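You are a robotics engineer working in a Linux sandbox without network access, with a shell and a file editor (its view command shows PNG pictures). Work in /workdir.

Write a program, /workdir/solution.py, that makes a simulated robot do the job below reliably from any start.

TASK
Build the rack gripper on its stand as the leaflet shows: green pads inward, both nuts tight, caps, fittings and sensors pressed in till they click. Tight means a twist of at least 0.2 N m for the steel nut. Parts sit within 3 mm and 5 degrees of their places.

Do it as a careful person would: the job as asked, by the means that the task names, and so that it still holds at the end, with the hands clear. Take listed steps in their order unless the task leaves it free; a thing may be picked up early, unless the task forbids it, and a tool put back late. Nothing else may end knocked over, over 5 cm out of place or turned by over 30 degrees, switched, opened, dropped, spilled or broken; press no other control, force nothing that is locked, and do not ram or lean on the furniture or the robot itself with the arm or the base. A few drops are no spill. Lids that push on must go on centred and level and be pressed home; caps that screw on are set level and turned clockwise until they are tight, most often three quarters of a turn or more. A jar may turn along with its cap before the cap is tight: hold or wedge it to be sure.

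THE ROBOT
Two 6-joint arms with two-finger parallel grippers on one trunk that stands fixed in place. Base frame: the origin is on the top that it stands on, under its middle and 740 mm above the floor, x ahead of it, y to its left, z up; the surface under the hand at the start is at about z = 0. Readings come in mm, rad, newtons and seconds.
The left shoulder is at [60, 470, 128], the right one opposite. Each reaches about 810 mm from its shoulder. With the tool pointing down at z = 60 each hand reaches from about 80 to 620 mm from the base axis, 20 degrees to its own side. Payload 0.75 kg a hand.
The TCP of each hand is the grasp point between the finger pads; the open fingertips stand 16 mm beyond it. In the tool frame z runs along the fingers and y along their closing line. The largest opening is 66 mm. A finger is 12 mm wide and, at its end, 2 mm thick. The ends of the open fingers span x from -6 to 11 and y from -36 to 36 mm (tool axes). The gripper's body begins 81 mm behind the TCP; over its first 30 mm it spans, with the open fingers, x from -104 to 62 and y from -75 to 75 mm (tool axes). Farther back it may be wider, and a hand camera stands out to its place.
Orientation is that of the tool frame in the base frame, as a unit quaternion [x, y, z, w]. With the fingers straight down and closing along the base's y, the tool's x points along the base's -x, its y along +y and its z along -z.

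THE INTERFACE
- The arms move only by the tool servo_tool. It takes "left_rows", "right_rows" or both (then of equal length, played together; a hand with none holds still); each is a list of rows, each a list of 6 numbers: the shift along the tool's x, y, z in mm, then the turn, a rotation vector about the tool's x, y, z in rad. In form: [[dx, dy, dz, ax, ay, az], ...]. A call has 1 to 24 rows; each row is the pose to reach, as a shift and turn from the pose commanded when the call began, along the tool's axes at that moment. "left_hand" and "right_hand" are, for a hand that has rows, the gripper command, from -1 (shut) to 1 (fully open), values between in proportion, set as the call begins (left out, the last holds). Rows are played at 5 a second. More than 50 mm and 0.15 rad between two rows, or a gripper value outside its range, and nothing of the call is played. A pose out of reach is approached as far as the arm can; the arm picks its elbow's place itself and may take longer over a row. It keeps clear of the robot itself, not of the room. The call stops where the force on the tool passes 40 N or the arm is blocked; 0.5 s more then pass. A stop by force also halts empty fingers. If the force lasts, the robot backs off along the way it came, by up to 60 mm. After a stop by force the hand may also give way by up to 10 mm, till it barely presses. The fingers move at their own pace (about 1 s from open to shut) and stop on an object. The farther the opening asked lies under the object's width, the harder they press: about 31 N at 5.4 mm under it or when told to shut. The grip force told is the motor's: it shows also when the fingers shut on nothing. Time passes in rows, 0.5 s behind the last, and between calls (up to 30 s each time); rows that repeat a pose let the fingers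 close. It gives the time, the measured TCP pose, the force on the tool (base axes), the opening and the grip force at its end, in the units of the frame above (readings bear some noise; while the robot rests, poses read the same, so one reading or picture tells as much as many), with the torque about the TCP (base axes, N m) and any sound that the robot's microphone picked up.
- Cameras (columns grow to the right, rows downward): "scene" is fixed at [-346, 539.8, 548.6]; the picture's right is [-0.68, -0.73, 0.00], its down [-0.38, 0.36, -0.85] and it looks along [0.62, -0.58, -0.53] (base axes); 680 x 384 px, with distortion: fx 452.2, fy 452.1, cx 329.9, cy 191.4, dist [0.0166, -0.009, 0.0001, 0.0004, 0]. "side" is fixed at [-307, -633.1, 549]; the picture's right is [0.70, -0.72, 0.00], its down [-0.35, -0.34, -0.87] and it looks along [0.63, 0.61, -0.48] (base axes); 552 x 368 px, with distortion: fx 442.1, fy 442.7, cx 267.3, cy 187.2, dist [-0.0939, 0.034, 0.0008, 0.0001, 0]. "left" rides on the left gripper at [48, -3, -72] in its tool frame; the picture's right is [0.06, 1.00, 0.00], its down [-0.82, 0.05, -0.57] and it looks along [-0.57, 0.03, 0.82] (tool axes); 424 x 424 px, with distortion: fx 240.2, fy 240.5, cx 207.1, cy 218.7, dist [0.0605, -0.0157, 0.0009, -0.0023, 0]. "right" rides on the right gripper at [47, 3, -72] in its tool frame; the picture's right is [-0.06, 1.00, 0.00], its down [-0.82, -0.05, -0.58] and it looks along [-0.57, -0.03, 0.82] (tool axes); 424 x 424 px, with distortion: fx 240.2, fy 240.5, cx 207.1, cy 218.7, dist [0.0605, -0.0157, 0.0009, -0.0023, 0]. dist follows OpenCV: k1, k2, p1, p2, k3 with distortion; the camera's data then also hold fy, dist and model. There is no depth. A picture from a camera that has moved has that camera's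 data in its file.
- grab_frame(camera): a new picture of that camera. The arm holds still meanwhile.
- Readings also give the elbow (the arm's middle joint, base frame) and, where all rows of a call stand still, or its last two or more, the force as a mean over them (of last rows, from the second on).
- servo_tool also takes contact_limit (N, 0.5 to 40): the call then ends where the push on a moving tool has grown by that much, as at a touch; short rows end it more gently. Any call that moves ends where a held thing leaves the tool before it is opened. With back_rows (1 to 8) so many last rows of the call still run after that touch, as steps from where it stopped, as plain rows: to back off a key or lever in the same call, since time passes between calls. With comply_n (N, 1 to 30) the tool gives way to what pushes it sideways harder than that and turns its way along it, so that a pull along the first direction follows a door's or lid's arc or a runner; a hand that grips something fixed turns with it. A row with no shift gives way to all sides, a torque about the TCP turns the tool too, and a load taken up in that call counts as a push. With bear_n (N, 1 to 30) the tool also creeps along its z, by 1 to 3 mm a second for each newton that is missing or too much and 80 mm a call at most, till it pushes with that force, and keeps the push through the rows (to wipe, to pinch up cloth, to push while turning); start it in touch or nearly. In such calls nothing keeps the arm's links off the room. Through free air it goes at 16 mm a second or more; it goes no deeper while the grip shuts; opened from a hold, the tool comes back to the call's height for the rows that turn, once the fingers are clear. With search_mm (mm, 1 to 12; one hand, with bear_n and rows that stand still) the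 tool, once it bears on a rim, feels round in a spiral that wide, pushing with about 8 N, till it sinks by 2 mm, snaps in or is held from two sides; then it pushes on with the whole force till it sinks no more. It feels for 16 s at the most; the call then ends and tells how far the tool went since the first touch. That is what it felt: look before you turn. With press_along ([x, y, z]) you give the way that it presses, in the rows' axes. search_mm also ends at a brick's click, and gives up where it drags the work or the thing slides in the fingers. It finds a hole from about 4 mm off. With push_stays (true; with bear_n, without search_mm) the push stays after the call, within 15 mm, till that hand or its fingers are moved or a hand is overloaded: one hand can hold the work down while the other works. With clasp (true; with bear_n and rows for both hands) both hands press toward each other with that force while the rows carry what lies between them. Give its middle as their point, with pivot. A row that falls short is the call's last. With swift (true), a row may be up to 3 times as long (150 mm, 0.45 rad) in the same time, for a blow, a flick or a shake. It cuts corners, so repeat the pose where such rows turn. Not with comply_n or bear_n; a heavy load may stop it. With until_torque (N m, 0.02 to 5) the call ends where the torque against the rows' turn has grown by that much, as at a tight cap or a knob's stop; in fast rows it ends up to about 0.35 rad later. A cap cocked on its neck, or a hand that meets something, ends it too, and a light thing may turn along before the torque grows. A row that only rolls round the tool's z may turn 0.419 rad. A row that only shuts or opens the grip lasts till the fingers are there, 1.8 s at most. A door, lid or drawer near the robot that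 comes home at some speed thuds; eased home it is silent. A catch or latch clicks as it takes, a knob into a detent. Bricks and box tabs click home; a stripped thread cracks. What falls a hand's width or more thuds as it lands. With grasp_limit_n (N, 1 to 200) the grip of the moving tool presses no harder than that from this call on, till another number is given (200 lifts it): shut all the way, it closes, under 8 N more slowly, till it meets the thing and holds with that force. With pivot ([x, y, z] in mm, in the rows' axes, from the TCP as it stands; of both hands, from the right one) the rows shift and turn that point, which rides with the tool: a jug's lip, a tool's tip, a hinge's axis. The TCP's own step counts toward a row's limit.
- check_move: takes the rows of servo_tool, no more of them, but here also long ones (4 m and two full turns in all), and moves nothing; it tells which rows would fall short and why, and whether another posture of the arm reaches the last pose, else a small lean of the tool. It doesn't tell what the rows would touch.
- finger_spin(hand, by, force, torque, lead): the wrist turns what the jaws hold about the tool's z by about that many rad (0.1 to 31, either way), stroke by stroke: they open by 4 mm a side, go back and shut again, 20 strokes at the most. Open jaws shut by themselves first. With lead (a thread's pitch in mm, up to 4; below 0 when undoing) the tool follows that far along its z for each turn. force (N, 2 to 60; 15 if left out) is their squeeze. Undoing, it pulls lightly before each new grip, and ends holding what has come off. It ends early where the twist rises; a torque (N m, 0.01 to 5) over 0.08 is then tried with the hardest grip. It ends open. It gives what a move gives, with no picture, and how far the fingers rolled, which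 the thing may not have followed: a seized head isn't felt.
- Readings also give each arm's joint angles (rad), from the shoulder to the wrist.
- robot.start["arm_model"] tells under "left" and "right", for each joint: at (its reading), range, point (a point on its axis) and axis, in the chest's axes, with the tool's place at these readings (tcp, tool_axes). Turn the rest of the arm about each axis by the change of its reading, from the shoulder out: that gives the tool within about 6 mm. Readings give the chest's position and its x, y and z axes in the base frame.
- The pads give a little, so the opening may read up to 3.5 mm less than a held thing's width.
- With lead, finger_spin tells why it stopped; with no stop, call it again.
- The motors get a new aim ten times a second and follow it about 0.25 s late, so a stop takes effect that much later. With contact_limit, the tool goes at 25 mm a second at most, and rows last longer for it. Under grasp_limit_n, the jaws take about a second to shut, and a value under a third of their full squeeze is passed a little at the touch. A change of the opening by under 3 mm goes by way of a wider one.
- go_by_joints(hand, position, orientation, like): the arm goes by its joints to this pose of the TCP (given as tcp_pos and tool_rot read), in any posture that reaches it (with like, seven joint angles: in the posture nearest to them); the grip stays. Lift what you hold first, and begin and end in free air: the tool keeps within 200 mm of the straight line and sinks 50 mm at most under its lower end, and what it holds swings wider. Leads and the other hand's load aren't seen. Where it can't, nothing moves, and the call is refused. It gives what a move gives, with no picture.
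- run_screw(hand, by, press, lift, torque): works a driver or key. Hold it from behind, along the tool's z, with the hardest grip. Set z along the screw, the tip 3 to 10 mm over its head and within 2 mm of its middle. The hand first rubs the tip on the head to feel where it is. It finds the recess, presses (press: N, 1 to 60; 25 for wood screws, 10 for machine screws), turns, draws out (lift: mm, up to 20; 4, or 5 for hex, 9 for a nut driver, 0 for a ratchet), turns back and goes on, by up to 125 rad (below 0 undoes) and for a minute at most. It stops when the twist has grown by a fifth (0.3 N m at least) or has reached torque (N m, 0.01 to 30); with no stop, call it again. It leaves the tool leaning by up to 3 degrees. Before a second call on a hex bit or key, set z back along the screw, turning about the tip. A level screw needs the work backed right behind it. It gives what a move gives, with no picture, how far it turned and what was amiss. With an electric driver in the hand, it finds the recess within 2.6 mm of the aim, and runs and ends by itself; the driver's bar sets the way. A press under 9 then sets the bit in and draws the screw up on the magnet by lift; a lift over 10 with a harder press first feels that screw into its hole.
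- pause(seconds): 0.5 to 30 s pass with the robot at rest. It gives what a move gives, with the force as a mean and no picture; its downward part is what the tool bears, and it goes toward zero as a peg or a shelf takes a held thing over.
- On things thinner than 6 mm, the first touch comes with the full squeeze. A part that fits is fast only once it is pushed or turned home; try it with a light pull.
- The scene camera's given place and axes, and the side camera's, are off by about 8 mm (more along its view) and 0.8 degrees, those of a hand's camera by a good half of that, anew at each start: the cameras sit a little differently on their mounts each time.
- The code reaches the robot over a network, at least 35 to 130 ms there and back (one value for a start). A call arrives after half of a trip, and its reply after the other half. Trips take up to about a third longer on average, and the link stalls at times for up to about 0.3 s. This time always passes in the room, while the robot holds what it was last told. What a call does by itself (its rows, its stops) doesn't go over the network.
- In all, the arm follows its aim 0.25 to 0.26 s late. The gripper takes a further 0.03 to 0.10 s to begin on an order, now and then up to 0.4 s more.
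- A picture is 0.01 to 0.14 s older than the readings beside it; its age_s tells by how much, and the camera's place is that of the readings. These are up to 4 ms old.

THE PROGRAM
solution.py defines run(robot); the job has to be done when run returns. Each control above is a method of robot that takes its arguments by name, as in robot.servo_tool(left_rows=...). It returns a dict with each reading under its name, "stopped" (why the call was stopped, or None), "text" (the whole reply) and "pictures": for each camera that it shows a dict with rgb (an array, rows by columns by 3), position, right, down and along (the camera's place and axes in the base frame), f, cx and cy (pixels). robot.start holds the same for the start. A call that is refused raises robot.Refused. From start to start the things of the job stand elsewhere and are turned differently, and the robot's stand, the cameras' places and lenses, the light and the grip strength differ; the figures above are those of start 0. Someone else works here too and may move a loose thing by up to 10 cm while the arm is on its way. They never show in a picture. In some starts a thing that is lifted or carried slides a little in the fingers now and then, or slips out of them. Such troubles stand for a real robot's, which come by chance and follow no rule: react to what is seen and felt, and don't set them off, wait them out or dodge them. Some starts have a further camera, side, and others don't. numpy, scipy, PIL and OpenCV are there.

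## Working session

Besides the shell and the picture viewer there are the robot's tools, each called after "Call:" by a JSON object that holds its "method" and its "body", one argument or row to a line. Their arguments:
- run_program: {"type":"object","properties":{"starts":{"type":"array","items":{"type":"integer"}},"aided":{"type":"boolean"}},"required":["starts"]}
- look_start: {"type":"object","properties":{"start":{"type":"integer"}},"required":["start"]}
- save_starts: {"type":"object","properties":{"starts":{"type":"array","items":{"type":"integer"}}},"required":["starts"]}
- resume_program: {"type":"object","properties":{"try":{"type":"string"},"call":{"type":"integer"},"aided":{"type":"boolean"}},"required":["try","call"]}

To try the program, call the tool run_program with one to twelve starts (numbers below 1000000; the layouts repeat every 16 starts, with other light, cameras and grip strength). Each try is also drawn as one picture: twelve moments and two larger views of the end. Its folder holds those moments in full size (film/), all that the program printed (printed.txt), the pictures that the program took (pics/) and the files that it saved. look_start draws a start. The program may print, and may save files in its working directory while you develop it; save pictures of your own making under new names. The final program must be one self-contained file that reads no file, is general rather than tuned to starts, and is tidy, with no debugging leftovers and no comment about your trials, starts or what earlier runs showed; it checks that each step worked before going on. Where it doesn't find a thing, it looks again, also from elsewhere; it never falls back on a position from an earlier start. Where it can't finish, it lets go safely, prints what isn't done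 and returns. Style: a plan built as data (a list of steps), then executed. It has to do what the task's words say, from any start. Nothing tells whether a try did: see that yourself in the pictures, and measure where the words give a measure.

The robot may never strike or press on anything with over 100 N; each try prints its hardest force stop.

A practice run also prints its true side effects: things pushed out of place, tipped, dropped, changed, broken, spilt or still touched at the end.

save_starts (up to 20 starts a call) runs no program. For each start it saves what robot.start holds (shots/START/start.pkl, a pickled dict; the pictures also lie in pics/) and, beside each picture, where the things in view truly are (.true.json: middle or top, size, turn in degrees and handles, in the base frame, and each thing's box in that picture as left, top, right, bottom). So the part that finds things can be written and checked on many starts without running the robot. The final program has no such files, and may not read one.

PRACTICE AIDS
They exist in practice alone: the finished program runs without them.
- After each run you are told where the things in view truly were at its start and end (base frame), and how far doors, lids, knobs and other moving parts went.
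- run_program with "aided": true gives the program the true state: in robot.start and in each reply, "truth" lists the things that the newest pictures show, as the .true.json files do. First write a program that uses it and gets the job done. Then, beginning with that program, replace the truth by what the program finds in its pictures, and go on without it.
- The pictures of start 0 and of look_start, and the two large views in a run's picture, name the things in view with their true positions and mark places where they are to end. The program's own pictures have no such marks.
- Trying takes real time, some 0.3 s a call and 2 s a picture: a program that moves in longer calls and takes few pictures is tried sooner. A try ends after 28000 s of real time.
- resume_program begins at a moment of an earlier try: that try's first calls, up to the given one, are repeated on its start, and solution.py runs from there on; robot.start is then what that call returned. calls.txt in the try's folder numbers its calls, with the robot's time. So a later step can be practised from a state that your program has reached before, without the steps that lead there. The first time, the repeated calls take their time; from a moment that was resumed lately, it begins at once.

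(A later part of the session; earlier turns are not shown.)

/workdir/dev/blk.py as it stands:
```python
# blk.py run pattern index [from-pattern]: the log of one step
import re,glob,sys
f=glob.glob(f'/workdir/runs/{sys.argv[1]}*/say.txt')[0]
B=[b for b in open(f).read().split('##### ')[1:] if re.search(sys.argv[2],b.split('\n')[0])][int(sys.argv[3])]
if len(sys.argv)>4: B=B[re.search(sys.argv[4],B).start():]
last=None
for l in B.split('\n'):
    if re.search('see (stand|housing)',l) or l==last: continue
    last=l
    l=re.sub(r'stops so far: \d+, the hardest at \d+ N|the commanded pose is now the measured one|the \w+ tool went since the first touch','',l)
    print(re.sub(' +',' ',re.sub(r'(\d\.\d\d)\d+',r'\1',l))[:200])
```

```bash
cd /workdir/dev; cat survey.py grasp.py dbg.py x4.py mk.sh
```

```text
# ---------------------------------------------------------------- surveying the table

KIT = {HOUSING: 1, PLATE: 1, COVER: 1, SENSOR: 2, PINION: 1, CAP: 2, FITTING: 2, JAW: 2, NUT: 2, FINGER: 2}
LOOKOUT_HEIGHT = 280
LOOKOUTS = {"left": ((240, 80, -10, 0), (400, 150, -20, 10), (370, 260, -35, 0), (390, 440, -5, 0), (250, 400, -20, 0),
                     (300, 290, -175, -10), (230, 225, -105, 0), (110, 160, -135, 0), (90, 270, -85, 0), (170, 70, -60, 0)),
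            "right": ((210, -70, 70, 0), (390, -150, 30, 10), (460, -260, 10, 15), (505, -430, 5, 15), (385, -525, -10, 0),
                      (425, -370, -75, 0), (360, -330, 25, 0), (370, -250, 185, -10), (225, -230, -5, 0), (260, -450, 5, 0),
                      (220, -320, 180, -10), (110, -280, 75, 0), (110, -160, 135, 0))}
FAR_TURNS = (-100, -35, 35, 100)
NEAR_TURNS = (0, 90, -90, 45, -45, 135, -135, 180)
FLAT = spread((5, 5, 0.2), (0.05, 0.05, 8))
LEANING = spread(5, 8)


def lookouts(arm):
    return [pose((x, y, LOOKOUT_HEIGHT), tool_down(yaw, lean)) for x, y, yaw, lean in LOOKOUTS[arm.side]]


def look_from(bench, arm, frame):
    """Takes a picture from a tool frame and calibrates the arm by the work if that shows."""
    bench.travel(arm, frame, FULL_OPENING)
    shot = bench.shoot(arm)
    bench.sight_guides(shot)
    return shot


def look_at(bench, arm, point, distance, turns, lean=0):
    """Yields pictures of a point from those sides that the arm has room for, given as turns off its own direction."""
    ahead = np.degrees(np.arctan2(*(point[:2] - arm.shoulder[:2])[::-1]))
    for off in turns:
        frame = arm.drawn_in(pose(point, tool_down(ahead + off, lean)) @ pose((0.1 * distance, 0, -distance)))
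        room = clearance(carry(frame, hand_skin(FULL_OPENING)), bench.bodies() + [(bench.clutter, pose())], 25)
        if room == 25 and arm.reaches(frame, 0.3) and bench.permits(arm, frame, frame):
            yield look_from(bench, arm, frame)


def arms_near(bench, point):
    return sorted(bench.arms, key=lambda arm: abs(norm(point[:2] - arm.shoulder[:2]) - 330) + 100 * arm.parked)


def look_closely(bench, point):
    """Yields close pictures of a point, with the hand that is best placed first."""
    return chain.from_iterable(look_at(bench, arm, point, 110, NEAR_TURNS, 20) for arm in arms_near(bench, point))


def look_around(bench):
    """Maps the whole table with both hands, each calibrated by the stand first."""
    stand, glances = bench.built["stand"].frame[:3, 3], []
    for arm in bench.arms:
        outward = np.sign(arm.shoulder[1])
        shots = chain(look_at(bench, arm, stand, 260, (50 * outward, -70 * outward)), look_at(bench, arm, stand, 200, (-130, 0, 130)),
                      (look_from(bench, arm, frame) for frame in lookouts(arm)))
        glances += [Glance(shot) for shot in shots]
    bench.glances = glances
    return Map(glances)


def find_stand(bench, _):
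    """Looks around for something in the stand's colour and size, and then right at it for the stand's edges."""
    for arm in bench.arms:
        for frame in lookouts(arm):
            for _, guess in Map([Glance(look_from(bench, arm, frame))]).seek(LOOKS[STAND][0], Floor(), least=0.5)[:2]:
                for shot in look_at(bench, arm, guess[:3, 3], LOOKOUT_HEIGHT, (0, 30 * np.sign(arm.shoulder[1]))):
                    for score, place in Map([Glance(shot)]).seek(LOOKS[STAND][0], Floor(), least=0.75)[:1]:
                        match = shot.locate(STAND.shape, inverse(shot.camera) @ place, spread(12, 3))
                        place = shot.camera @ match.frame
                        say('stand', score, match.score, match.count, place[:3, 3], yaw_of(place))
                        if match.score > 0.5 and match.count > 300:
                            bench.set_stand(upright(*place[:2, 3], 0, 90 + wrap(yaw_of(place) - 90, 180)))
                            bench.sight_guides(shot)
                            return
    raise Trouble("the stand was not found")


def floors(bench, chart, kind):
    """The table, and for a small part the flat parts too, and the stand's base if the part's colour shows on it."""
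    found = [Floor("table", 0, chart.vacant(bench.bodies(), 3))]
    flats = [(part, round(part.kind.height)) for part in bench.loose if part.kind in (PLATE, COVER) and not kind.repeats]
    flats += [(bench.built["stand"], 14)] * (COLOURS[kind] in ("red", "yellow", "blue"))
    for flat, height in flats:
        others = [(part.kind.shape, part.frame) for part in bench.resting() if part is not flat and part.kind is kind]
        found.append(Floor(COLOURS[flat.kind], height, ~chart.vacant([(flat.kind.shape, flat.frame)], 1) & chart.vacant(others, 6)))
    return found


def candidates(chart, looks, levels, wanted=True, least=0.4):
    """Where a part may rest that is not known yet, each with its score, the best first."""
    return sorted((found for look in looks for floor in levels for found in chart.seek(look, floor, wanted, least)), key=first, reverse=True)


def survey(bench, _):
    """Finds the loose parts, and whatever else stands on the table."""
    chart = look_around(bench)
    for kind, count in KIT.items():
        for score, frame in candidates(chart, LOOKS[kind][:1], floors(bench, chart, kind))[:count]:
            say('found', kind.name, round(score, 2), frame[:3, 3], yaw_of(frame))
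            bench.add(kind, frame, FLAT)
    bench.clutter = chart.clutter(bench.bodies())


def evidence(match):
    return max(match.score - 0.25, 0) * match.count


def outlines(bench, probe, shot, guess):
    """The frames near a guess at which the outline of a part suits a picture best: the best of each rest, and the next best."""
    kind, eye, found = probe.kind, shot.camera[:3, 3], []
    spot = np.r_[kind.middle(guess)[:2], carry(guess, kind.shape.points)[:, 2].min()]
    for index, rest in enumerate(kind.rests):
        for yaw in range(0, 360, 10) if kind.repeats or 45 < tilt_of(rest) < 135 else (0,):
            probe.frame = upright(*spot, yaw) @ kind.on_table(rest[:3, :3])
            score, seen = shot.slide(kind.coarse, inverse(shot.camera) @ probe.frame, 70, bench.screens(shot, probe))
            old, ray = kind.middle(probe.frame) - eye, kind.middle(shot.camera @ seen) - eye
            found.append((score, index, pose(ray * old[2] / ray[2] - old) @ probe.frame))
    found.sort(key=first, reverse=True)
    return [frame for rank, (_, index, frame) in enumerate(found) if rank < 3 or all(index != other for _, other, _ in found[:rank])]


def painted(glances, kind, frame):
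    """The share of a part in this frame that the pictures show in its colour."""
    points, shares = carry(frame, filling(kind, PAINTED_FROM.get(kind, 0))[:200]), []
    for glance in glances:
        seen = carry(inverse(glance.camera), points)
        at = np.float32(seen[None, :, :2] / seen[:, 2:] * glance.focus + glance.centre)
        shares.append(cv2.remap(glance.colours[COLOURS[kind]] * glance.free, at, None, cv2.INTER_NEAREST).mean() / 255)
    return max(shares)


def try_out(bench, probe, shots, frame, doubt):
    """Fits a part to the picture that it suits best and then to all of them; gives the evidence, its frame and its doubt."""
    kind = probe.kind
    bench.tracker.put(probe, frame, on_table(frame, doubt))
    shot, match = max(((shot, bench.find(shot, probe)) for shot in shots), key=lambda pair: evidence(pair[1]))
    frame = shot.camera @ match.frame
    bench.tracker.put(probe, frame, np.linalg.inv(np.linalg.inv(on_table(frame, doubt)) + match.information) + spread(0.7, 0.3))
    matches = [match for shot in shots for match in [bench.find(shot, probe)] if match.count > 25]
    say('   trial', doubt is LEANING, kind.middle(frame), round(tilt_of(frame)), round(yaw_of(frame)), [(round(m.score, 2), m.count) for m in matches])
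    fits = len(matches) > 1 and sorted(match.score for match in matches)[-2] > (0.48 if doubt is LEANING else 0.42)
    points = carry(frame, filling(kind)[:200])
    sunk = points[:, 2].min() < -6 or any(shape.holds(carry(inverse(place), points)).mean() > 0.2 for shape, place in bench.bodies())
    if not fits or sunk or any(norm(other.kind.middle(other.frame) - kind.middle(frame)) < 10 for other in bench.resting()):
        return 0.0, frame, doubt
    return sum(map(evidence, matches)) * (0.75 if doubt is LEANING else 1), frame, doubt


def identify(bench, kind, guess):
    """Looks closely at what may be a part and tracks it in the rest whose edges fit best; tells whether any did."""
    shots, probe = list(islice(look_closely(bench, kind.middle(guess)), 3)), Thing(kind)
    for shot in shots:
        bench.sight_around(shot, kind.middle(guess))
    glances = [Glance(shot) for shot in shots]
    frames = [frame for shot in shots for frame in outlines(bench, probe, shot, guess) + [guess] * (shot is shots[0])]
    frames = [frame for frame in frames if painted(glances, kind, frame) > 0.25]
    trials = [try_out(bench, probe, shots, frame, doubt) for frame in frames for doubt in (FLAT, LEANING)]
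    weight, frame, doubt = max(trials, key=first, default=(0, None, None))
    if weight:
        say('   painted', painted(glances, kind, frame), len(frames))
        part = bench.add(kind, frame, doubt / 4 + spread(1, 0.5))
        for shot in shots:
            bench.sight(shot, part)
        say('identified', kind.name, kind.middle(part.frame), tilt_of(part.frame), yaw_of(part.frame))
    return weight > 0


def search(bench, kind, place=None):
    """Looks for a part around a place, or else all over the table; tells whether it was found."""
    if place is None:
        chart, wanted = look_around(bench), True
    else:
        below = place * (1, 1, 0)
        shots = chain.from_iterable(look_at(bench, arm, below, 270, FAR_TURNS) for arm in arms_near(bench, below))
        chart = Map([Glance(shot) for shot in islice(shots, 4)])
        wanted = chart.around(place, 220)
    found = candidates(chart, LOOKS[kind], floors(bench, chart, kind), wanted, 0.2)
    found += [(0.15, bench.built["stand"].frame @ upright(x, y, z)) for x in (-60, 60) for y, z in ((-45, 14), (45, 14), (0, 62))]
    misses = lambda frame: sum(norm(kind.middle(frame)[:2] - spot) < 30 for spot in bench.misses)
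    for _ in range(4):
        score, frame = max(found, key=lambda pair: pair[0] * 0.3 ** misses(pair[1]))
        say('again', kind.name, round(score, 2), kind.middle(frame), tilt_of(frame), yaw_of(frame))
        if identify(bench, kind, frame):
            return True
        bench.misses.append(kind.middle(frame)[:2])
    return False


# ---------------------------------------------------------------- choosing a grasp

MOUNTING_LEANS = {NUT: (0,), CAP: (0, 20, -20, 25, -25), SENSOR: (0, 10, -10, 20, -20, 30, -30)}
USUAL_LEANS = (0, 10, -10, 20, -20)
ANY_LEANS = (*range(-140, 141, 10), -135, -45, 45, 135)
RELAY_COST = {SENSOR: 7, FITTING: 4, FINGER: 3}


@cache
def finger_skins(*openings):
    return np.concatenate([side for opening in openings for side in both_fingers(FINGER_SKIN, opening)])


def grasp_frame(kind, grip, yaw, lean):
    """The tool's frame in that of a part; a leaning tool grips higher, so that its tips come no lower."""
    rise = 5 * (np.cos(np.radians(lean)) - 1) + 7 * abs(np.sin(np.radians(lean)))
    pad = PAD * (0, 1, 1) if kind is NUT else PAD
    return pose(grip.pinch + (0, 0, rise), tool_down(grip.yaw + yaw, lean)) @ pose(-pad)


@cache
def grasps(kind, mounting):
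    """The grips and tool frames with which a part can be mounted, or only be carried."""
    grips = kind.grips[:1] if mounting else kind.grips
    leans = MOUNTING_LEANS.get(kind, USUAL_LEANS) if mounting else ANY_LEANS
    yaws = (0, 180) if kind.repeats == 1 and not (mounting and kind is FINGER) else (0,)
    return [(grip, frame) for grip in grips for yaw in yaws for lean in leans for frame in [grasp_frame(kind, grip, yaw, lean)]
            if kind.shape.gap(carry(frame, PALM_SKIN)).min() > 7 and kind.shape.gap(carry(frame, finger_skins(grip.width + 3))).min() > 0.4]


def tips_height(tool):
    return carry(tool, [(-2, 0, 16.3), (10, 0, 16.3)])[:, 2].min()


def strain(arm, tool, rise):
    """A cost of the arm's posture at a tool frame and so many mm above it; infinite if it cannot work there."""
    if tool[2, 2] > -0.42 or abs(tool[2, 1]) > 0.35 or not (arm.reaches(tool) and arm.reaches(raised(tool, rise))):
        return np.inf
    q, lean = arm.solve(raised(tool, rise)), 180 - tilt_of(tool)
    return (lean / 17) ** 2 + 12 * max(0.95 - q[2], 0) + 4 * max(abs(q[5]) - 2.5, 0) + 4 * max(0.6 - q[4], 0)


class Transfer:
    """A way to carry a part: the arm, its grip, its tool in the part's frame, and the frames of the part at both ends."""

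    def __init__(self, cost, arm, part, grip, grasp, turn_at_start, end):
        self.cost, self.arm, self.part, self.grip, self.grasp = cost, arm, part, grip, grasp
        self.turn_at_start, self.end = turn_at_start, end

    def over_part(self, height):
        return raised(self.part.frame @ self.turn_at_start @ self.grasp, height)

    def lookout(self):
        return self.over_part(40) @ pose((0, 0, -40))


class Handling:
    """Works out how a part can be handled among everything else."""

    def __init__(self, bench, part):
        self.bench, self.part, self.kind, self.bodies = bench, part, part.kind, bench.bodies(part)

    def crowding(self, arm, tool, rise, grip, spare):
        """A cost of what is near the hand, open or shut, at a tool frame and above it; infinite if it has no room."""
        opened, fingers = finger_skins(grip.opening(spare)), finger_skins(grip.width - 1, grip.opening(spare))
        tips, cloud = carry(tool, opened[opened[:, 2] > 0]), carry(tool, np.r_[fingers[fingers[:, 2] <= 0], PALM_SKIN])
        if tips[:, 2].min() < -2.5 or cloud[:, 2].min() < 5 or clearance(cloud, self.bodies, 2) < 2:
            return np.inf
        low, cloud = cloud[:, 2].min(), swept(cloud, rise + 35)
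        at_tips, at_hand = clearance(swept(tips, rise), self.bodies, 8), clearance(cloud, self.bodies, min(low, 16))
        if at_tips < 0.8 or at_hand < 2:
            return np.inf
        eye, pad = carry(raised(tool, 10), arm.mount[:3, 3]), carry(tool, [PAD, PAD / 3])
        hidden = any(shape.hides(carry(inverse(frame), pad), carry(inverse(frame), eye), 4).any()
                     for shape, frame in self.bodies if shape is FINGER.shape)
        shunned = clearance(cloud, self.bench.trunk + [(self.bench.clutter, pose())], 22)
        return 4 * hidden + 2 / at_tips + 12 / at_hand + 0.3 * (22 - shunned)

    def cheapest(self, arm, options, rise, grip, spare):
        """The cost and the best of some options, each a cost of its own, a tool frame and a frame of the part."""
        best = (np.inf, None, None)
        for cost, tool, frame in sorted(((cost + strain(arm, tool, rise), tool, frame) for cost, tool, frame in options), key=first):
            if cost + 1 >= best[0] - 1e-6:
                break
            best = min(best, (cost + self.crowding(arm, tool, rise, grip, spare), tool, frame), key=first)
        return best

    def ends(self, frames):
        return [(cost, same) for cost, frame in frames for same in self.kind.turned(frame)]

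    def transfers(self, ends, rise, mounting, origin=None):
        """The ways to carry the part to one of these frames, each given with a cost; the best way comes first."""
        origin, ways = self.part.frame if origin is None else origin, []
        starts, ends = self.kind.turned(origin), self.ends(ends)
        for arm in self.bench.arms:
            for grip, grasp in grasps(self.kind, mounting):
                lifts = [max(1 - tips_height(start @ grasp), 0) for start in starts]
                options = [(0, raised(start @ grasp, lift), start) for start, lift in zip(starts, lifts) if lift < 3.5]
                cost, tool, start = self.cheapest(arm, options, 15, grip, 16)
                if cost < np.inf:
                    held = inverse(start) @ tool
                    more, _, end = self.cheapest(arm, [(more, end @ held, end) for more, end in ends], rise, grip, 8)
                    ways.append(Transfer(cost + more + 0.2 * arm.parked, arm, self.part, grip, held, inverse(origin) @ start, end))
        return sorted((way for way in ways if way.cost < np.inf), key=lambda way: way.cost)

    def spots(self, rest, count=6):
        """Frames on the table between the arms at which the part has room in a rest, the best first."""
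        bodies = self.bodies + [(self.bench.clutter, pose())]
        size = np.linalg.norm(carry(rest, self.kind.shape.points)[:, :2], axis=1).max()
        spots = [(x, y) for x in range(110, 480, 20) for y in range(-200, 201, 20)]
        rooms = [clearance(np.array([[x, y, z] for z in (5, 30, 60, 90)]), bodies, size + 55) - size for x, y in spots]
        merits = [room - 0.3 * max(max(np.hypot(*(spot - arm.shoulder[:2])) for arm in self.bench.arms) - 530, 0)
                  for spot, room in zip(spots, rooms)]
        chosen = []
        for index in np.argsort(merits)[::-1]:
            if rooms[index] > 14 and len(chosen) < count and all(norm(np.subtract(spots[index], spot)) > 45 for spot in chosen):
                chosen.append(spots[index])
        repeats = self.kind.repeats if tilt_of(rest) < 1 or tilt_of(rest) > 179 else 1
        return [(0, upright(x, y, 0, yaw) @ rest) for x, y in chosen for yaw in (range(0, 360 // repeats, 45) if repeats else (0,))]

    def stops(self, spots, ends, rise, mounting):
        """Those of some spots from which the part can be carried on to one of these ends, each with the cost of that."""
        stops = [(way.cost + RELAY_COST.get(self.kind, 2), spot) for _, spot in spots for way in self.transfers(ends, rise, mounting, spot)[:1]]
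        return sorted(stops, key=first)[:12]

    def relays(self, ends, rise):
        """The ways to stand the part on a spot from which it can be mounted, or else to lay it ready for being stood up."""
        stops = self.stops(self.spots(pose()), ends, rise, True)
        ways, tilt = self.transfers(stops, 15, False), tilt_of(self.part.frame)
        if tilt > 45:
            lying = self.kind.rests[1] if tilt > 150 else self.kind.rest_near(self.part.frame)
            if not any(way.cost < stops[0][0] + 24 for way in ways):
                ways += self.transfers(self.stops(self.spots(lying, 3), stops[:3], 15, False), 15, False)
        return ways


def first_permitted(bench, ways):
    """The best of some ways that the robot's own body does not bar."""
    for way in sorted(ways, key=lambda way: way.cost)[:30]:
        if bench.permits(way.arm, way.lookout(), way.over_part(0)):
            return way
    return None


import pickle, time
np.set_printoptions(precision=2, suppress=True, linewidth=170)
def note(tag, arm=None, **kw):
    e = dict(tag=tag, **kw)
    if arm is not None: e.update(side=arm.side, q=arm.joints.copy(), aim=arm.aim.copy(), F=arm.force, M=arm.torque, opening=arm.opening, time=arm.reply['time'], text=tail(arm.reply), truth=arm.reply.get('truth'), tool=arm.tool(), n=getattr(arm.robot, 'n', 0))
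    with open('log.pkl', 'ab') as f: pickle.dump(e, f)
_print = print
def print(text): _print(text[:90])
def say(*a):
    with open('say.txt', 'a') as f: _print(*a, file=f)
class Counted:
    def __init__(s, robot): s.r = robot; s.n = 0; s.start = robot.start; s.Refused = robot.Refused; s.last = robot.start; s.truth = None
    def __getattr__(s, name):
        f = getattr(s.r, name)
        def call(**kw):
            s.n += 1; rep = f(**kw)
            if 'time' in rep: s.last = rep
            if 'heard' in rep['text']: say('      HEARD', s.n, name, re.findall('heard.*', rep['text']))
            if 'truth' in rep: s.truth = rep['truth']
            return rep
        return call
NAMES = {'wrist plate': 'PLATE', 'gripper housing': 'HOUSING', 'brass pinion': 'PINION', 'gripper cover': 'COVER', 'toothed jaw': 'JAW', 'gripper finger': 'FINGER', 'steel nut': 'NUT', 'finger cap': 'CAP', 'air fitting': 'FITTING', 'jaw sensor': 'SENSOR'}
def consts(): return {k: v for k, v in globals().items() if k.isupper() and isinstance(v, (Kind, Shape))}
def dump(obj, f):
    table = {id(v): k for k, v in consts().items()}
    class P(pickle.Pickler):
        def persistent_id(s, o):
            if isinstance(o, Counted): return ('robot',)
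            if isinstance(o, type) and o.__name__ in globals() and globals()[o.__name__] is o: return ('name', o.__name__)
            if isinstance(o, Step): return ('step', PLAN.index(o))
            if id(o) in table: return ('name', table[id(o)])
    P(f).dump(obj)
def load(f, robot=None):
    class U(pickle.Unpickler):
        def persistent_load(s, p): return robot if p[0] == 'robot' else PLAN[p[1]] if p[0] == 'step' else globals()[p[1]]
    return U(f).load()
def checkpoint(bench, name):
    with open(f'cp_{bench.robot.n}.pkl', 'wb') as f: dump((bench.robot.n, bench), f)
    say('== checkpoint', name, 'call', bench.robot.n, 'time', bench.robot.last['time'])
def restore(robot, path):
    n, bench = load(open(path, 'rb'), robot); robot.n = n; bench.misses = getattr(bench, 'misses', [])
    return bench
def tail(reply): return ' | '.join(l for l in reply['text'].split('\n') if not l.startswith(('left_', 'right_', 'chest', 'time', 'truth', 'left joints', 'right joints')))[:500]
_play = Arm.play
def play(self, rows, opening=None, **o):
    q0, a0 = self.joints.copy(), self.aim.copy(); ok = _play(self, rows, opening, **o)
    o = {k: v for k, v in o.items() if 'rows' not in k}
    note('play', self, q0=q0, aim0=a0, rows=np.array(rows), options=o, ok=ok)
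    say(f' {self.robot.n} {self.side[0]} rows {len(rows)}', '' if opening is None else f'open {opening:.0f}', {k: v for k, v in o.items() if k != 'press_along'} or '', 'pad', np.round(carry(self.tool(), PAD), 1), 'lag', np.round((self.joints - self.aim) * 1e3).astype(int), 'F', self.force, f'w {self.opening}', tail(self.reply))
    return ok
Arm.play = play
_picture = Arm.picture
def picture(self):
    pic = _picture(self); self.robot.pic = pic; note('pic', self, pic=pic, mount=self.mount, truth2=getattr(self.robot, 'truth', None)); return pic
Arm.picture = picture
_find = Bench.find
def find(self, shot, thing, slack=0.0):
    seen = self.tracker.expect(shot, thing)[0]; m = _find(self, shot, thing, slack); d = difference(seen, m.frame)
    scr = self.screens(shot, thing)
    note('match', n=self.robot.n, kind=thing.kind.name, frame=m.frame, seen=seen, score=m.score, count=m.count, held=thing.carrier is not None, pixels=shot.edges(thing.kind.shape, m.frame, scr)[1].astype(np.float32), screens=[([k for k, v in consts().items() if getattr(v, 'shape', v) is s][0], f, g) for s, f, g in scr], free=np.packbits(shot.free))
    if m.count: say(f'   {self.robot.n} see {thing.kind.name}{" held" if thing.carrier else ""}{" wide" * (np.ndim(slack) > 0)} {m.score:.2f} n{m.count}', np.round(d[:3], 1), np.round(np.degrees(d[3:]), 1))
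    return m
Bench.find = find
def truth(b, step, everywhere=False):
    if 'truth' not in b.robot.start or step.kind is None: return
    b.robot.grab_frame(camera='scene'); T = b.robot.truth; origin = b.built['stand'].frame @ upright(0, 0, 0, 180)
    for t in T:
        if t['name'] in ('wrist plate', 'gripper housing') and t['centre'][2] > 36 and not t['tilt']: origin = upright(*t['centre'][:2], 0, -90 + wrap(t['yaw'] + 90, 180))
    back = np.eye(4) if everywhere else inverse(origin)
    say('   TRUTH', [(np.round(carry(back, t['centre']), 1).tolist(), t['yaw'], t['tilt']) for t in T if NAMES.get(t['name']) and globals()[NAMES[t['name']]] is step.kind and (everywhere or t['centre'][2] > 36 + 8 * (step.kind is FINGER))])
#!/bin/sh
cd /workdir/dev; out=/workdir/solution.py; : > $out
for f in "$@"; do cat $f.py >> $out; done; python3 -m py_compile $out && wc -l $out
```

```bash
cd /workdir; ls runs | tail -8; grep -n "^ 11[89][0-9] \|^ 120[0-9] \|TROUBLE" runs/032_start151/say.txt | sed -n 1,50p | cut -c1-260; cat dev/brief.sh
```

```text
031_start147
031_start148
032_start149
032_start150
032_start151
032_start152
032_start153
032_start154
692:TROUBLE the nut has slid too far in the fingers
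723:TROUBLE the nut is not where it was
1496: 1182 r rows 3   pad [ 681.8 -266.9   25.3] lag [-2 12 -8  1  3  0] F [2.6 0.8 3. ] w 31.8 stops so far: 1, the hardest at 40 N
1497: 1183 r rows 2   pad [ 679.7 -266.8   19. ] lag [ -2  13 -12  -5  11   3] F [6.  0.7 4. ] w 31.8 stops so far: 1, the hardest at 40 N
1498: 1184 r rows 2   pad [ 678.7 -267.3   10.1] lag [-2  8  9 -4 -2 -3] F [7.5 2.3 5.2] w 31.8 stops so far: 1, the hardest at 40 N
1499: 1185 r rows 2   pad [ 679.9 -267.3   10.4] lag [-2  8 21  2 -3 -4] F [-20.5  -5.3   1.3] w 31.8 stops so far: 1, the hardest at 40 N
1500: 1186 r rows 2   pad [ 679.9 -267.5   11.3] lag [-2 11 14 -2  1  0] F [-24.1  -6.7  -0.2] w 31.8 stops so far: 1, the hardest at 40 N
1503: 1189 r rows 6 open 0  pad [ 679.5 -267.8   11.6] lag [-1  9 14 -4  3  0] F [-21.8  -6.    0.6] w 14.7 stops so far: 1, the hardest at 40 N
1504: 1190 r rows 8   pad [ 678.  -268.7   30.9] lag [-1 61  0 -3  6 -2] F [ 0.9 -0.8 -6.1] w 14.7 stops so far: 1, the hardest at 40 N
1509: 1195 r rows 32   pad [349.5 -72.6 160.4] lag [  3 -42  16  -5  15   5] F [-16.  -21.6  15.8] w 14.7 stops so far: 1, the hardest at 40 N
1515: 1198 r rows 6   pad [354.  -64.5 162.3] lag [0 0 0 0 0 0] F [ 9.5 18.1 11.7] w 14.8 stops so far: 2, the hardest at 40 N | stopped in row 4 (right hand): the force on the tool passed its limit at 40 N (the readings are from after the stop); the commanded
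1516: 1200 r rows 8   pad [363.8 -61.4 119.2] lag [ 4 -4 27 -2 -6  3] F [ -8.7 -12.6  -2.7] w 14.7 stops so far: 2, the hardest at 40 N
1524: 1203 r rows 3   pad [364.7 -62.7 111.3] lag [ 3 -2 15  2 -7 -1] F [1.9 3.5 4.5] w 14.7 stops so far: 2, the hardest at 40 N
1525: 1204 r rows 2   pad [365.6 -61.9 108.4] lag [ 3  5 16  0 -3 -2] F [-5.6 -6.2  0.3] w 14.7 stops so far: 2, the hardest at 40 N
1526: 1205 r rows 3   pad [365.1 -62.1 104.2] lag [ 2 42  3 -3 -2 -1] F [13.3 20.9  4.1] w 14.7 stops so far: 2, the hardest at 40 N
1527: 1206 r rows 2   pad [364.9 -62.3 104.8] lag [ 2 47  1 -2  1 -2] F [13.8 22.9  1.9] w 14.7 stops so far: 2, the hardest at 40 N
1529: 1207 r rows 2   pad [365.6 -61.6 103.8] lag [  1  50 -12   0   9   2] F [12.5 21.7  3.7] w 14.7 stops so far: 2, the hardest at 40 N
1530: 1208 r rows 2   pad [365.  -61.9 102.9] lag [ 0 43 -8 -1  5 -1] F [13.3 22.7  5.4] w 14.7 stops so far: 2, the hardest at 40 N
1531: 1209 r rows 2   pad [364.6 -62.4 103. ] lag [ 0 43 -7  3 -6  0] F [12.2 18.7  3. ] w 14.7 stops so far: 2, the hardest at 40 N
#!/bin/sh
# brief.sh run [from-pattern]
f=$(ls -d /workdir/runs/$1* | head -1)/say.txt
sed -n "/${2:-.}/,\$p" $f | grep -E "^#####|^TROUBLE|^   TRUTH|^way|^again|^identified|^   set down|== checkpoint trouble|^   SLID|^   swivel|^   BARRED" | python3 -c "
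import sys,re
out=''
for l in sys.stdin:
    l=re.sub(r'(\d+\.\d)\d+',r'\1',l.strip()); l=re.sub(r'\.0\b','',l); l=re.sub(r' +',' ',l).replace('== checkpoint trouble','cp').replace(', ',',')
    out+=('\n'+l[6:]) if l.startswith('#####') else ' | '+l
print(out)" | cut -c1-${3:-900}
```

```bash
cd /workdir; for s in 149 150 151 152 153 154; do echo == $s; cat runs/032_start$s/printed.txt | cut -c1-150 | head -20; done; cat dev/env.py
```

```text
== 149
mount: left jaw: the jaw has slid too far in the fingers
start on its stud: left nut: the nut is not where it was
start on its stud: left nut: the nut is not where it was
start on its stud: left nut: the nut is not where it was
plug in: left cap: the cap has slid too far in the fingers
plug in: left cap: the cap has slid too far in the fingers
The gripper is built.
== 150
mount: wrist plate: the wrist plate slipped out of the hand
start on its stud: right nut: the nut is not seen in the fingers
mount: left finger: the finger has slid too far in the fingers
mount: left finger: the finger is not where it was
mount: left finger: the finger is not where it was
mount: left finger: the finger is not where it was
mount: right finger: no way was found to carry the finger
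mount: right finger: the finger is not where it was
plug in: left cap: the cap has slid too far in the fingers
plug in: left cap: the cap has slid too far in the fingers
plug in: left cap: the cap has slid too far in the fingers
plug in: right fitting: the fitting has slid too far in the fingers
plug in: left sensor: the sensor is not where it was
plug in: left sensor: the sensor is not where it was
plug in: left sensor: the sensor is not where it was
plug in: left sensor: the sensor is not where it was
The gripper is built.
== 151
start on its stud: left nut: the nut has slid too far in the fingers
start on its stud: left nut: the nut is not where it was
The gripper is built.
== 152
plug in: left cap: the cap is not where it was
plug in: left cap: the cap has slid too far in the fingers
plug in: right cap: no cap was found
plug in: right cap: no cap was found
plug in: right cap: no cap was found
plug in: right cap: no cap was found
plug in: right cap: no cap was found
plug in: right cap: no cap was found
Not done: plug in: right cap, press home: right cap, centre: left jaw, centre: right jaw, 
== 153
mount: housing: the housing is not where it was
plug in: left cap: the cap has slid too far in the fingers
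The gripper is built.
== 154
plug in: right cap: the cap has slid too far in the fingers
centre: right jaw: no way was found to take hold of the right jaw
centre: right jaw: no way was found to take hold of the right jaw
centre: right jaw: no way was found to take hold of the right jaw
centre: right jaw: no way was found to take hold of the right jaw
centre: right jaw: no way was found to take hold of the right jaw
centre: right jaw: no way was found to take hold of the right jaw
Not done: centre: right jaw, plug in: left fitting, press home: left fitting, plug in: rig
import re, os, pickle, time, json, glob, sys
os.environ.setdefault('OPENBLAS_NUM_THREADS','1')
for _f in ('core','shape','view','parts','arm','calib','room','bench','seek','survey','grasp','work','plan'): exec(open(f'/workdir/dev/{_f}.py').read())
say=print
np.set_printoptions(precision=2,suppress=True,linewidth=170)
def campose(p):
    R=np.array([p['right'],p['down'],p['along']],float).T; u,s,vt=np.linalg.svd(R); return pose(p['position'],u@vt)
def roughmask(v,side,g=8):
    m=np.zeros(v.free.shape,np.uint8)
    a={'left':[[(128,165),(132,200),(30,424),(0,424),(0,200)],[(283,172),(279,206),(360,424),(424,424),(424,216)]],
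       'right':[[(120,160),(125,192),(25,424),(0,424),(0,198)],[(290,152),(286,194),(375,424),(424,424),(424,200)]]}[side]
    for q in a: cv2.fillPoly(m,[np.array(q)],1)
    v.free&=cv2.dilate(m,np.ones((2*g+1,2*g+1),np.uint8))==0
def draw(v,items,sc=2,flip=True):
    a=cv2.resize(np.clip(v.rgb,0,255).astype(np.uint8)[:,:,::-1],None,fx=sc,fy=sc,interpolation=cv2.INTER_CUBIC)
    for k,it in enumerate(items):
        _,uv,n=v.edges(*it)
        for u in uv: cv2.circle(a,tuple(np.round((u+0.5)*sc-0.5).astype(int)),1 if sc>=2 else 0,[(0,255,0),(255,0,255),(0,255,255),(0,0,255),(255,255,0)][k%5],-1)
    return np.ascontiguousarray(a[::-1,::-1]) if flip else a
def grid(ims,out,cols=3,labels=None):
    H=max(a.shape[0] for a in ims);W=max(a.shape[1] for a in ims); rows=(len(ims)+cols-1)//cols
    M=np.zeros((H*rows,W*cols,3),np.uint8)
    for i,a in enumerate(ims):
        a=np.ascontiguousarray(a)
        if labels is not None: cv2.putText(a,str(labels[i]),(3,14),0,0.5,(0,255,255),1)
        M[i//cols*H:i//cols*H+a.shape[0],i%cols*W:i%cols*W+a.shape[1]]=a
    cv2.imwrite(out,M)
def readlog(path):
    out=[]
    with open(path,'rb') as f:
        while True:
            try: out.append(pickle.load(f))
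            except EOFError: return out
def loadcp(path):
    class U(pickle.Unpickler):
        def persistent_load(s, p): return None if p[0] == 'robot' else PLAN[p[1]] if p[0] == 'step' else globals()[p[1]]
        def find_class(s, m, n): return globals()[n] if n in globals() and m.startswith('<') else super().find_class(m, n)
    b=U(open('/workdir/runs/'+path,'rb')).load()[1]
    if not hasattr(b,'trunk'):
        b.trunk=b.fixtures[:4]; b.lost=[]; b.done=[]
        for a in b.arms: a.grip=None
    b.misses=getattr(b,'misses',[])
    return b

def shots_of(run,b,ns):
    out=[]
    for e in readlog(glob.glob('/workdir/runs/'+run+'*')[0]+'/log.pkl'):
        if e['tag']=='pic' and e['n'] in ns:
            a=[a for a in b.arms if a.side==e['side']][0]; j,o=a.joints,a.opening; a.joints,a.opening=e['q'],e['opening']; out.append(Shot(a,e['pic'])); a.joints,a.opening=j,o
    return out
```

```bash
cd /workdir; cat dev/ins.py; python3 dev/ins.py "plug in: .* cap" 032_start149 032_start150 032_start151 032_start152 032_start153 032_start154 2>&1 | cut -c1-420 | head -70
```

```text
import re,glob,sys
pat=sys.argv[1]
for f in sorted(sum((glob.glob(f'/workdir/runs/{r}*/say.txt') for r in sys.argv[2:]),[])):
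    for blk in open(f).read().split('##### ')[1:]:
        L=blk.split('\n')
        if not re.search(pat,L[0]): continue
        out=[]
        for l in L:
            n=lambda s: ','.join('%.1f'%float(x) for x in re.findall(r'-?\d+\.?\d*',s))
            if l.startswith('way True'): out.append(l.split()[2][0]+' L%.0f'%float(l.split()[5]))
            elif l.startswith('align'): out.append('A'+n(l))
            elif l.startswith('lowered'): out.append('low '+n(l).split(',',2)[0]+'/'+n(l).split(',')[1])
            elif l.startswith('push at'): out.append('push '+n(l).split(',',2)[0]+'/'+n(l).split(',')[1])
            elif l.startswith('sunk') or l.startswith('seen at'): out.append(l)
            elif 'HEARD' in l: out.append('*'+''.join(re.findall('snap|click|pop|thud',l)))
            elif l.startswith('   CHECK'): out.append('C'+n(l)[:0]+l.split()[1])
            elif l.startswith('TROUBLE'): out.append(l[8:].upper())
            elif l.startswith('   SLID'): out.append('slid')
        if any(o[0]=='A' or o[0]=='*' for o in out): print(f.split('/')[3][-3:],L[0].split(': ')[1][:9],' '.join(out))
149 left cap l L20 A0.5,3.5,0.7 low 5.8/0.9 push 0.1/4.9 slid THE CAP HAS SLID TOO FAR IN THE FINGERS
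149 left cap l L20 A1.8,6.2,0.7 A0.4,0.8,0.5 low -2.9/2.6 *snap push -4.8/1.2 C0.64
149 right cap low 0.8/1.4 low -0.4/2.6 l L20 A0.6,0.3,0.3 low -0.7/0.3 *snap push -2.2/6.7 C0.66
150 left cap l L20 A0.8,0.1,0.7 low 5.6/0.8 push -2.6/1.0 push -3.2/2.3 seen at True -1.4 [13.89  1.42 51.2 ] slid THE CAP HAS SLID TOO FAR IN THE FINGERS
150 left cap l L20 A0.2,0.6,0.4 low -3.0/2.3 push -3.6/1.2 seen at True -0.5 [2.85 0.51 6.4 ] slid THE CAP HAS SLID TOO FAR IN THE FINGERS
150 left cap l L20 A0.5,4.2,0.8 A0.9,0.6,0.4 *snap low -1.9/0.3 C0.59
150 right cap r L20 A0.2,1.8,0.3 low 5.8/0.5 push -2.6/1.2 push -3.1/3.4 seen at True -2.0 [1.12 2.05 1.78] C0.45
151 left cap r L25 A0.6,0.6,0.2 *snap low -1.2/0.1 C0.74
151 right cap r L25 A0.2,1.9,0.4 low 7.7/0.7 *snap push -0.8/1.7 C0.56
152 left cap r L20 A0.8,1.8,0.1 low -1.0/0.9 *snap push -3.4/4.9 C0.55
153 left cap l L20 A0.0,2.7,0.3 low 6.0/0.5 push -2.6/6.1 slid THE CAP HAS SLID TOO FAR IN THE FINGERS
153 left cap l L20 A1.2,5.0,1.0 A0.4,0.6,0.2 low 5.9/0.5 *snap push -2.5/3.0 C0.63
153 right cap low 3.5/0.8 low -1.0/0.8 l L20 A0.5,2.1,0.3 low 7.0/0.9 *snap push -1.6/3.1 C0.54
154 left cap l L20 A1.2,1.4,0.3 A0.1,1.1,0.3 low 6.2/0.8 *snap push -2.1/3.5 C0.65
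154 right cap l L20 A2.4,1.0,0.7 A0.9,0.7,0.7 *snap low -1.8/1.3 C0.58
```

```bash
cd /workdir; python3 dev/blk.py 032_start153 "plug in: left cap" 0 "align miss" 2>&1 | cut -c1-330 | head -30; python3 dev/blk.py 032_start150 "plug in: left cap" 0 "align miss" 2>&1 | cut -c1-330 | head -30;  python3 dev/blk.py 032_start149 "plug in: left cap" 0 "align miss" 2>&1 | cut -c1-330 | head -24
```

```text
align miss [0.01 2.74 0.35]
 1111 l rows 2 pad [313.5 98.8 102.2] lag [ 3 14 -13 -5 10 1] F [ 2.8 -4.6 6.3] w 15.0 
 1112 l rows 2 pad [313.7 98.8 101.6] lag [ 2 10 -14 3 14 -1] F [ 8.5 -13.6 16.4] w 15.0 
 1113 l rows 2 pad [313.9 98.6 101.6] lag [ 2 8 -21 6 20 0] F [ 7.1 -13. 18. ] w 15.0 
lowered to 6.0 [0.53 6.03 0.4 ]
 1114 l rows 3 {'bear_n': 8, 'search_mm': 3} pad [311.3 104.5 93. ] lag [0 0 0 0 0 0] F [ 0.2 -0.4 3.1] w 14.8 : [-2.8, 6.3, -8.5] | stopped in row 3 (left hand): it sank and bears again, or is held f
push at -2.6 [6.08 2.62 1.19]
 1116 l rows 4 pad [310.9 105.5 117. ] lag [-1 44 18 -1 -8 0] F [-0.5 1.6 -7.7] w 14.8 
 1118 l rows 13 pad [312.3 86.4 138.7] lag [-1 12 1 -3 -1 -1] F [ 4.4 -7.9 5.5] w 14.8 
 1120 see cap held 0.37 n83 [ 1. -0.1 0.2] [ 0. -0.2 0. ]
 1120 see cap held wide 0.43 n86 [ 2.1 0.1 -0.7] [ 0. -0.7 0. ]
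 1120 see cap held wide 0.58 n78 [2. 0. 0.5] [ 0.3 -10.5 0.1]
 1120 see finger 0.64 n138 [3.4 1.1 0.1] [-0. -0.4 0.2]
 SLID [ 0.27 0.03 1.8 0.64 -11.33 0.04]
TROUBLE the cap has slid too far in the fingers
 TRUTH [([200.0, -282.0, 8.0], -26.0, 0), ([315.0, 86.0, 138.0], -170.0, 10)]
== checkpoint trouble call 1121 time 1511.9

align miss [0.82 0.06 0.7 ]
 1735 l rows 2 pad [262.7 102.5 100.8] lag [ 3 12 -8 -1 -2 -1] F [ 4.1 -6.4 7.1] w 14.8 
 1736 l rows 2 pad [262.5 102.5 100.4] lag [ 4 11 -15 7 7 -1] F [ 7.3 -12.6 14.7] w 14.8 
 1737 l rows 2 pad [262.2 102.1 99.8] lag [ 4 7 -18 10 9 -3] F [ 6.8 -12.3 16.3] w 14.8 
lowered to 5.6 [0.81 5.6 0.2 ]
 1738 l rows 3 {'bear_n': 8, 'search_mm': 3} pad [260.5 102.6 91.6] lag [0 0 0 0 0 0] F [-2. 6.3 -0.8] w 14.0 : [-1.6, 0.2, -8.1] | | stopped in row 3 (left hand): it sank and bears again, or is held 
push at -2.6 [0.96 2.57 0.57]
 1739 l rows 10 {'bear_n': 25} pad [262.2 100.6 91. ] lag [0 0 0 0 0 0] F [ 0.5 -1.5 30.5] w 14.0 
push at -3.2 [2.29 3.15 2.13]
 1741 see cap held 0.24 n59 [0.4 0.1 0.9] [-0.1 -0.1 -0. ]
 swivel 0.23 0.48 116 [ 4.61 0.56 1.08 -0.4 49.33 0.46]
 1741 see cap held 0.46 n90 [-0.1 0.2 0. ] [ 0.2 -0.2 -0. ]
 1741 see cap held wide 0.46 n91 [-0.4 0.2 0. ] [ 0.3 -0.1 -0. ]
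 1741 see cap held wide 0.46 n92 [-0.6 0.2 0. ] [ 0.3 -0.2 -0. ]
 1741 see finger 0.41 n121 [-0. -1.1 0.4] [ 0.2 -0.5 -0.1]
seen at True -1.4 [13.89 1.42 51.2 ]
 1743 l rows 4 pad [260.9 103.3 117.2] lag [-1 37 20 1 -8 -2] F [-0.1 0.3 -6.4] w 14.0 
 SLID [-3.75 0.78 -0.25 0.91 48.38 -0.48]
TROUBLE the cap has slid too far in the fingers
 TRUTH [([263.0, 100.0, 119.0], 68.0, 18), ([406.0, -195.0, 8.0], 123.0, 0)]
== checkpoint trouble call 1744 time 2521.5

align miss [0.52 3.54 0.72]
 1362 l rows 2 pad [314.9 100.5 107.5] lag [-1 4 5 -1 -4 1] F [-1.2 0.3 3.4] w 15.2 
 1363 l rows 2 pad [314.5 101.1 106. ] lag [-1 1 5 7 -4 3] F [ 1.6 -0.5 4.9] w 15.2 
 1364 l rows 2 pad [312.3 99.9 101.7] lag [ 0 2 7 -3 -2 2] F [-1.3 1.3 3.1] w 15.2 
 1365 l rows 2 pad [313.4 99.6 101.3] lag [-4 3 -4 -4 8 1] F [ 1.6 -5.3 11.7] w 15.2 
 1366 l rows 2 pad [314.1 99.9 100.8] lag [-4 -1 -7 -3 9 4] F [ 2.7 -7.7 14.8] w 15.2 
lowered to 5.8 [0.86 5.78 0.49]
 1367 l rows 3 {'bear_n': 8, 'search_mm': 3} pad [314.8 96.1 95.1] lag [0 0 0 0 0 0] F [-5.9 9.2 -3.4] w 14.7 : [0.5, -3.6, -6.0] | stopped in row 3 (left hand): it sank and bears again, or is held fr
push at 0.1 [4.86 0.06 1.17]
 1369 l rows 4 pad [315. 94.8 118.7] lag [ 1 44 11 -3 -6 -3] F [ 5.7 -8.7 -2.4] w 14.7 
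 1371 l rows 10 pad [314.9 87.7 137.1] lag [ 0 41 -17 3 14 4] F [ 7.1 -13.5 3.9] w 14.7 
 1373 see cap held 0.27 n87 [0.1 0.1 0.3] [ 0. -0.1 -0. ]
 swivel 0.26 0.55 153 [16.72 -1.57 3.12 0.24 57.39 -0.26]
 1373 see cap held 0.57 n152 [ 0.3 -0.1 -0. ] [-0.1 0.1 0. ]
 1373 see cap held wide 0.57 n152 [ 0.7 -0.1 -0. ] [-0.2 0.1 0. ]
 1373 see cap held wide 0.57 n152 [ 0.9 -0.1 -0. ] [-0.2 0.1 0. ]
 1373 see finger 0.52 n95 [ 0.9 -0.1 -0. ] [ 0.1 -0.3 -0. ]
 SLID [-15.06 -1.38 -6.47 -0.57 56.44 0.3 ]
TROUBLE the cap has slid too far in the fingers
 TRUTH [([316.0, 83.0, 139.0], -128.0, 33), ([256.0, -316.0, 8.0], -123.0, 0)]
== checkpoint trouble call 1374 time 1843.7
```

```bash
cd /workdir; sh dev/brief.sh 032_start149 "stud: left nut" 700 | head -8;  sh dev/brief.sh 032_start151 "stud: left nut" 700 | head -4; awk '/##### start on its stud: left nut/{c++} c>=2 && c<=3' runs/032_start149/say.txt | grep -v "rows\|BARRED" | grep -v "see nut 0.[0-3]" | cut -c1-170 | tail -60
```

```text
start on its stud: left nut | way False right 6.5 lean 0 yaw 0 [ 138. -288. 0.] [150. -40. 0.] [] | set down True | TRUTH [([151,-42,8],109,0),([620,-187,8],-159,0)] | way True left 2.5 lean 0 yaw -90.7 [149.7 -39.6 -0] [313.6 68. 70] [] | TROUBLE the nut is not where it was | TRUTH [([115,-80,8],110,0),([620,-187,8],-159,0)] | cp call 639 time 796.5
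start on its stud: left nut | again nut 1 [114. -78. 13.5] 90 126 | identified nut [111.8 -72.1 5.8] 0.4 -0
start on its stud: left nut | way True left 2.5 lean 0 yaw -90.7 [111.8 -72.2 -2.1] [313.4 67.6 70] [] | TROUBLE the nut is not where it was | TRUTH [([115,-80,8],110,0),([620,-187,8],-159,0)] | cp call 686 time 861.6
start on its stud: left nut | again nut 1 [110. -82. 13.5] 90 102 | identified nut [111.8 -72.5 6] 0.3 0
start on its stud: left nut | way True left 2.5 lean 0 yaw -90.7 [111.8 -72.5 -1.9] [313.3 67.4 70] [] | TROUBLE the nut is not where it was | TRUTH [([115,-80,8],110,0),([620,-187,8],-159,0)] | cp call 732 time 923.1
start on its stud: left nut | again nut 1 [110. -78. 13.5] 90 0 | identified nut [110.8 -76.2 5.2] 0.5 0
start on its stud: left nut | way True left 2.5 lean 0 yaw -90.7 [110.8 -76.3 -2.7] [313 67.5 70] [] | swivel 0 0.6 132 [ 0. 0.3 -3.2 0.1 0.9 -0] | TRUTH [([-29,0,84],16,0)]

start on its stud: left nut | way False right 7.2 lean 0 yaw 0 [ 512. -334. 0.] [150. 0. 0.] [] | set down True | TRUTH [([299,-278,8],-49,0),([149,-3,8],-75,0)] | way True left 3.2 lean 0 yaw 75.9 [150.1 0.4 -0] [364.8 24.7 70] [] | swivel 0.1 0.7 108 [ 1.5 -0.4 -2.2 -0.1 -25.3 0] | SLID [ -0.8 -0.2 6.3 0.2 -25.7 0] | TROUBLE the nut has slid too far in the fingers | TRUTH [([299,-278,8],-49,0),([366,17,123],-1,30)] | cp call 649 time 818.7
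start on its stud: left nut | set down True | TRUTH [([299,-278,8],-49,0),([153,-11,8],-142,0)]
start on its stud: left nut | way True left 5.9 lean 4.5e-06 yaw 75.8 [153.5 -9.2 2.7] [364.1 26.5 70] [] | TROUBLE the nut is not where it was | TRUTH [([299,-278,8],-49,0),([153,-11,8],-142,0)] | cp call 674 time 848
   trial True [124.12 -72.29  13.28] 91 74 [(0.28, 183), (0.41, 179), (0.18, 178)]
   677 see nut 0.46 n183 [-5.6  3.5  0.3] [ 0.  -0.1 -0. ]
   677 see nut 0.45 n183 [0.6 0.3 0.2] [0.1 0.2 0. ]
   677 see nut 0.45 n183 [-1.9  2.7  0. ] [-0.   0.   0.1]
   677 see nut 0.46 n183 [-0.   0.1  0.2] [ 0.  -0.1 -0. ]
   677 see nut 0.45 n183 [ 5.9 -3.2 -0.3] [ 0.5  0.8 -0.1]
   677 see nut 0.46 n184 [ 3.7 -0.8 -0.2] [ 0.1  0.4 -0.1]
   trial False [113.58 -73.41   7.75] 180 -14 [(0.46, 183), (0.45, 183), (0.46, 184)]
   677 see nut 0.46 n183 [-5.5  3.7  0.4] [ 0.2 -0.7  0. ]
   677 see nut 0.46 n182 [1.1 0.5 1. ] [0.8 2.  0. ]
   677 see nut 0.46 n184 [-1.7  2.9  0.5] [-0.4  0.7  0. ]
   677 see nut 0.45 n183 [-6.6  2.2 -2. ] [-0.3 -1.6 -0. ]
   677 see nut 0.46 n182 [0.1 0.  0.1] [0. 0. 0.]
   677 see nut 0.46 n183 [-2.9  2.4 -0.9] [-0.7 -0.8  0.1]
   trial True [106.62 -76.54   6.97] 178 42 [(0.45, 183), (0.46, 182), (0.46, 183)]
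   677 see nut 0.72 n196 [ 1.3  2.6 -3.1] [-0.4  0.  -0. ]
   677 see nut 0.70 n196 [-4.2  0.  -3.1] [-0.5  0.2 -0. ]
   677 see nut 0.72 n196 [-1.9  1.9 -2.8] [-0.4  0.2 -0. ]
   677 see nut 0.72 n196 [ 3.3  0.9 -0.5] [ 0.  -0.2 -0.1]
   677 see nut 0.71 n196 [-3.  -1.9 -1. ] [-0.3  0.5 -0.3]
   677 see nut 0.73 n196 [-0.3  0.4 -0.6] [-0.   0.1 -0.3]
   trial False [110.31 -74.77   5.18] 0 0 [(0.72, 196), (0.71, 196), (0.73, 196)]
   677 see nut 0.73 n196 [ 1.4  3.3 -3.8] [-0.2  0.  -0. ]
   677 see nut 0.71 n197 [-5.9  0.1 -4.5] [-1.   1.9  0. ]
   677 see nut 0.73 n196 [-2.8  2.9 -4. ] [ 0.  1. -0.]
   677 see nut 0.73 n196 [4.1 0.3 0.4] [-0.1 -0.7  0. ]
   677 see nut 0.71 n196 [-3.1 -2.7 -0.6] [-0.5  0.6  0.1]
   677 see nut 0.73 n196 [-0.2  0.2 -0.3] [ 0.1  0.1 -0. ]
   trial True [109.57 -73.85   3.96] 1 0 [(0.73, 196), (0.71, 196), (0.73, 196)]
   677 see nut 0.46 n176 [-0.4  0.1 -0.2] [-3.8  0.1 -0. ]
   677 see nut 0.46 n176 [-0.1  0.1  0. ] [-0.1  0.1  0. ]
   trial False [110.42 -83.33  13.93] 90 -136 [(0.19, 197), (0.17, 177), (0.46, 176)]
   677 see nut 0.46 n176 [ 0.1 -0.5 -0.2] [-4.3  1.1 -0. ]
   677 see nut 0.46 n176 [ 0.1 -0.1  0. ] [-0.1  0.   0. ]
   trial True [110.07 -82.94  13.3 ] 91 -136 [(0.19, 197), (0.13, 177), (0.46, 176)]
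   677 see nut 0.46 n183 [-3.8  1.4  0.4] [ 0.  -0.1 -0. ]
   677 see nut 0.45 n183 [ 2.3 -1.9  0.2] [0.2 0.2 0. ]
   677 see nut 0.46 n184 [-0.1  0.5  0.1] [-0.   0.1  0. ]
   677 see nut 0.46 n183 [-0.   0.1  0.1] [ 0.  -0.1 -0. ]
   677 see nut 0.46 n183 [ 5.9 -3.3 -0.3] [ 0.5  0.8 -0.1]
   677 see nut 0.46 n183 [ 3.7 -0.9 -0.2] [ 0.1  0.4 -0.1]
   trial False [113.58 -73.32   7.64] 180 -55 [(0.46, 183), (0.46, 183), (0.46, 183)]
   677 see nut 0.46 n183 [-3.7  1.6  0.5] [ 0.2 -0.7  0. ]
   677 see nut 0.46 n182 [ 2.8 -1.7  0.9] [ 0.7  2.  -0. ]
   677 see nut 0.46 n183 [0.1 0.8 0.6] [-0.4  0.8  0. ]
   677 see nut 0.45 n183 [-6.5  2.2 -1.9] [-0.3 -1.5 -0. ]
   677 see nut 0.46 n182 [0.1 0.  0.1] [0.  0.1 0. ]
   677 see nut 0.46 n183 [-2.8  2.4 -0.8] [-0.7 -0.7  0.1]
   trial True [106.7  -76.54   7.06] 178 40 [(0.45, 183), (0.46, 182), (0.46, 183)]
   painted 0.6952156862745098 11
   677 see nut 0.73 n196 [ 3.3  1.1 -0.7] [-0.  -0.1 -0. ]
   677 see nut 0.72 n196 [-2.8 -1.6  1.7] [-0.4  0.2  0.5]
identified nut [111.84 -72.19   5.81] 0.4646086611576912 -0.023895370788941286
##### start on its stud: left nut
way True left 2.58595619407833 lean 0.0 yaw -90.71992181337319 [111.81 -72.25  -2.19] [313.47  67.69  70.06] []
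   685 see stand 0.61 n157 [0.3 0.7 1.1] [-0.   0.1  0.2]
   685 see housing 0.59 n282 [ 0.1  0.3 -0.4] [ 0.1  0.1 -0.1]
TROUBLE the nut is not where it was
   TRUTH [([115.0, -80.0, 8.0], 110.0, 0), ([620.0, -187.0, 8.0], -159.0, 0)]
== checkpoint trouble call 686 time 861.6
```

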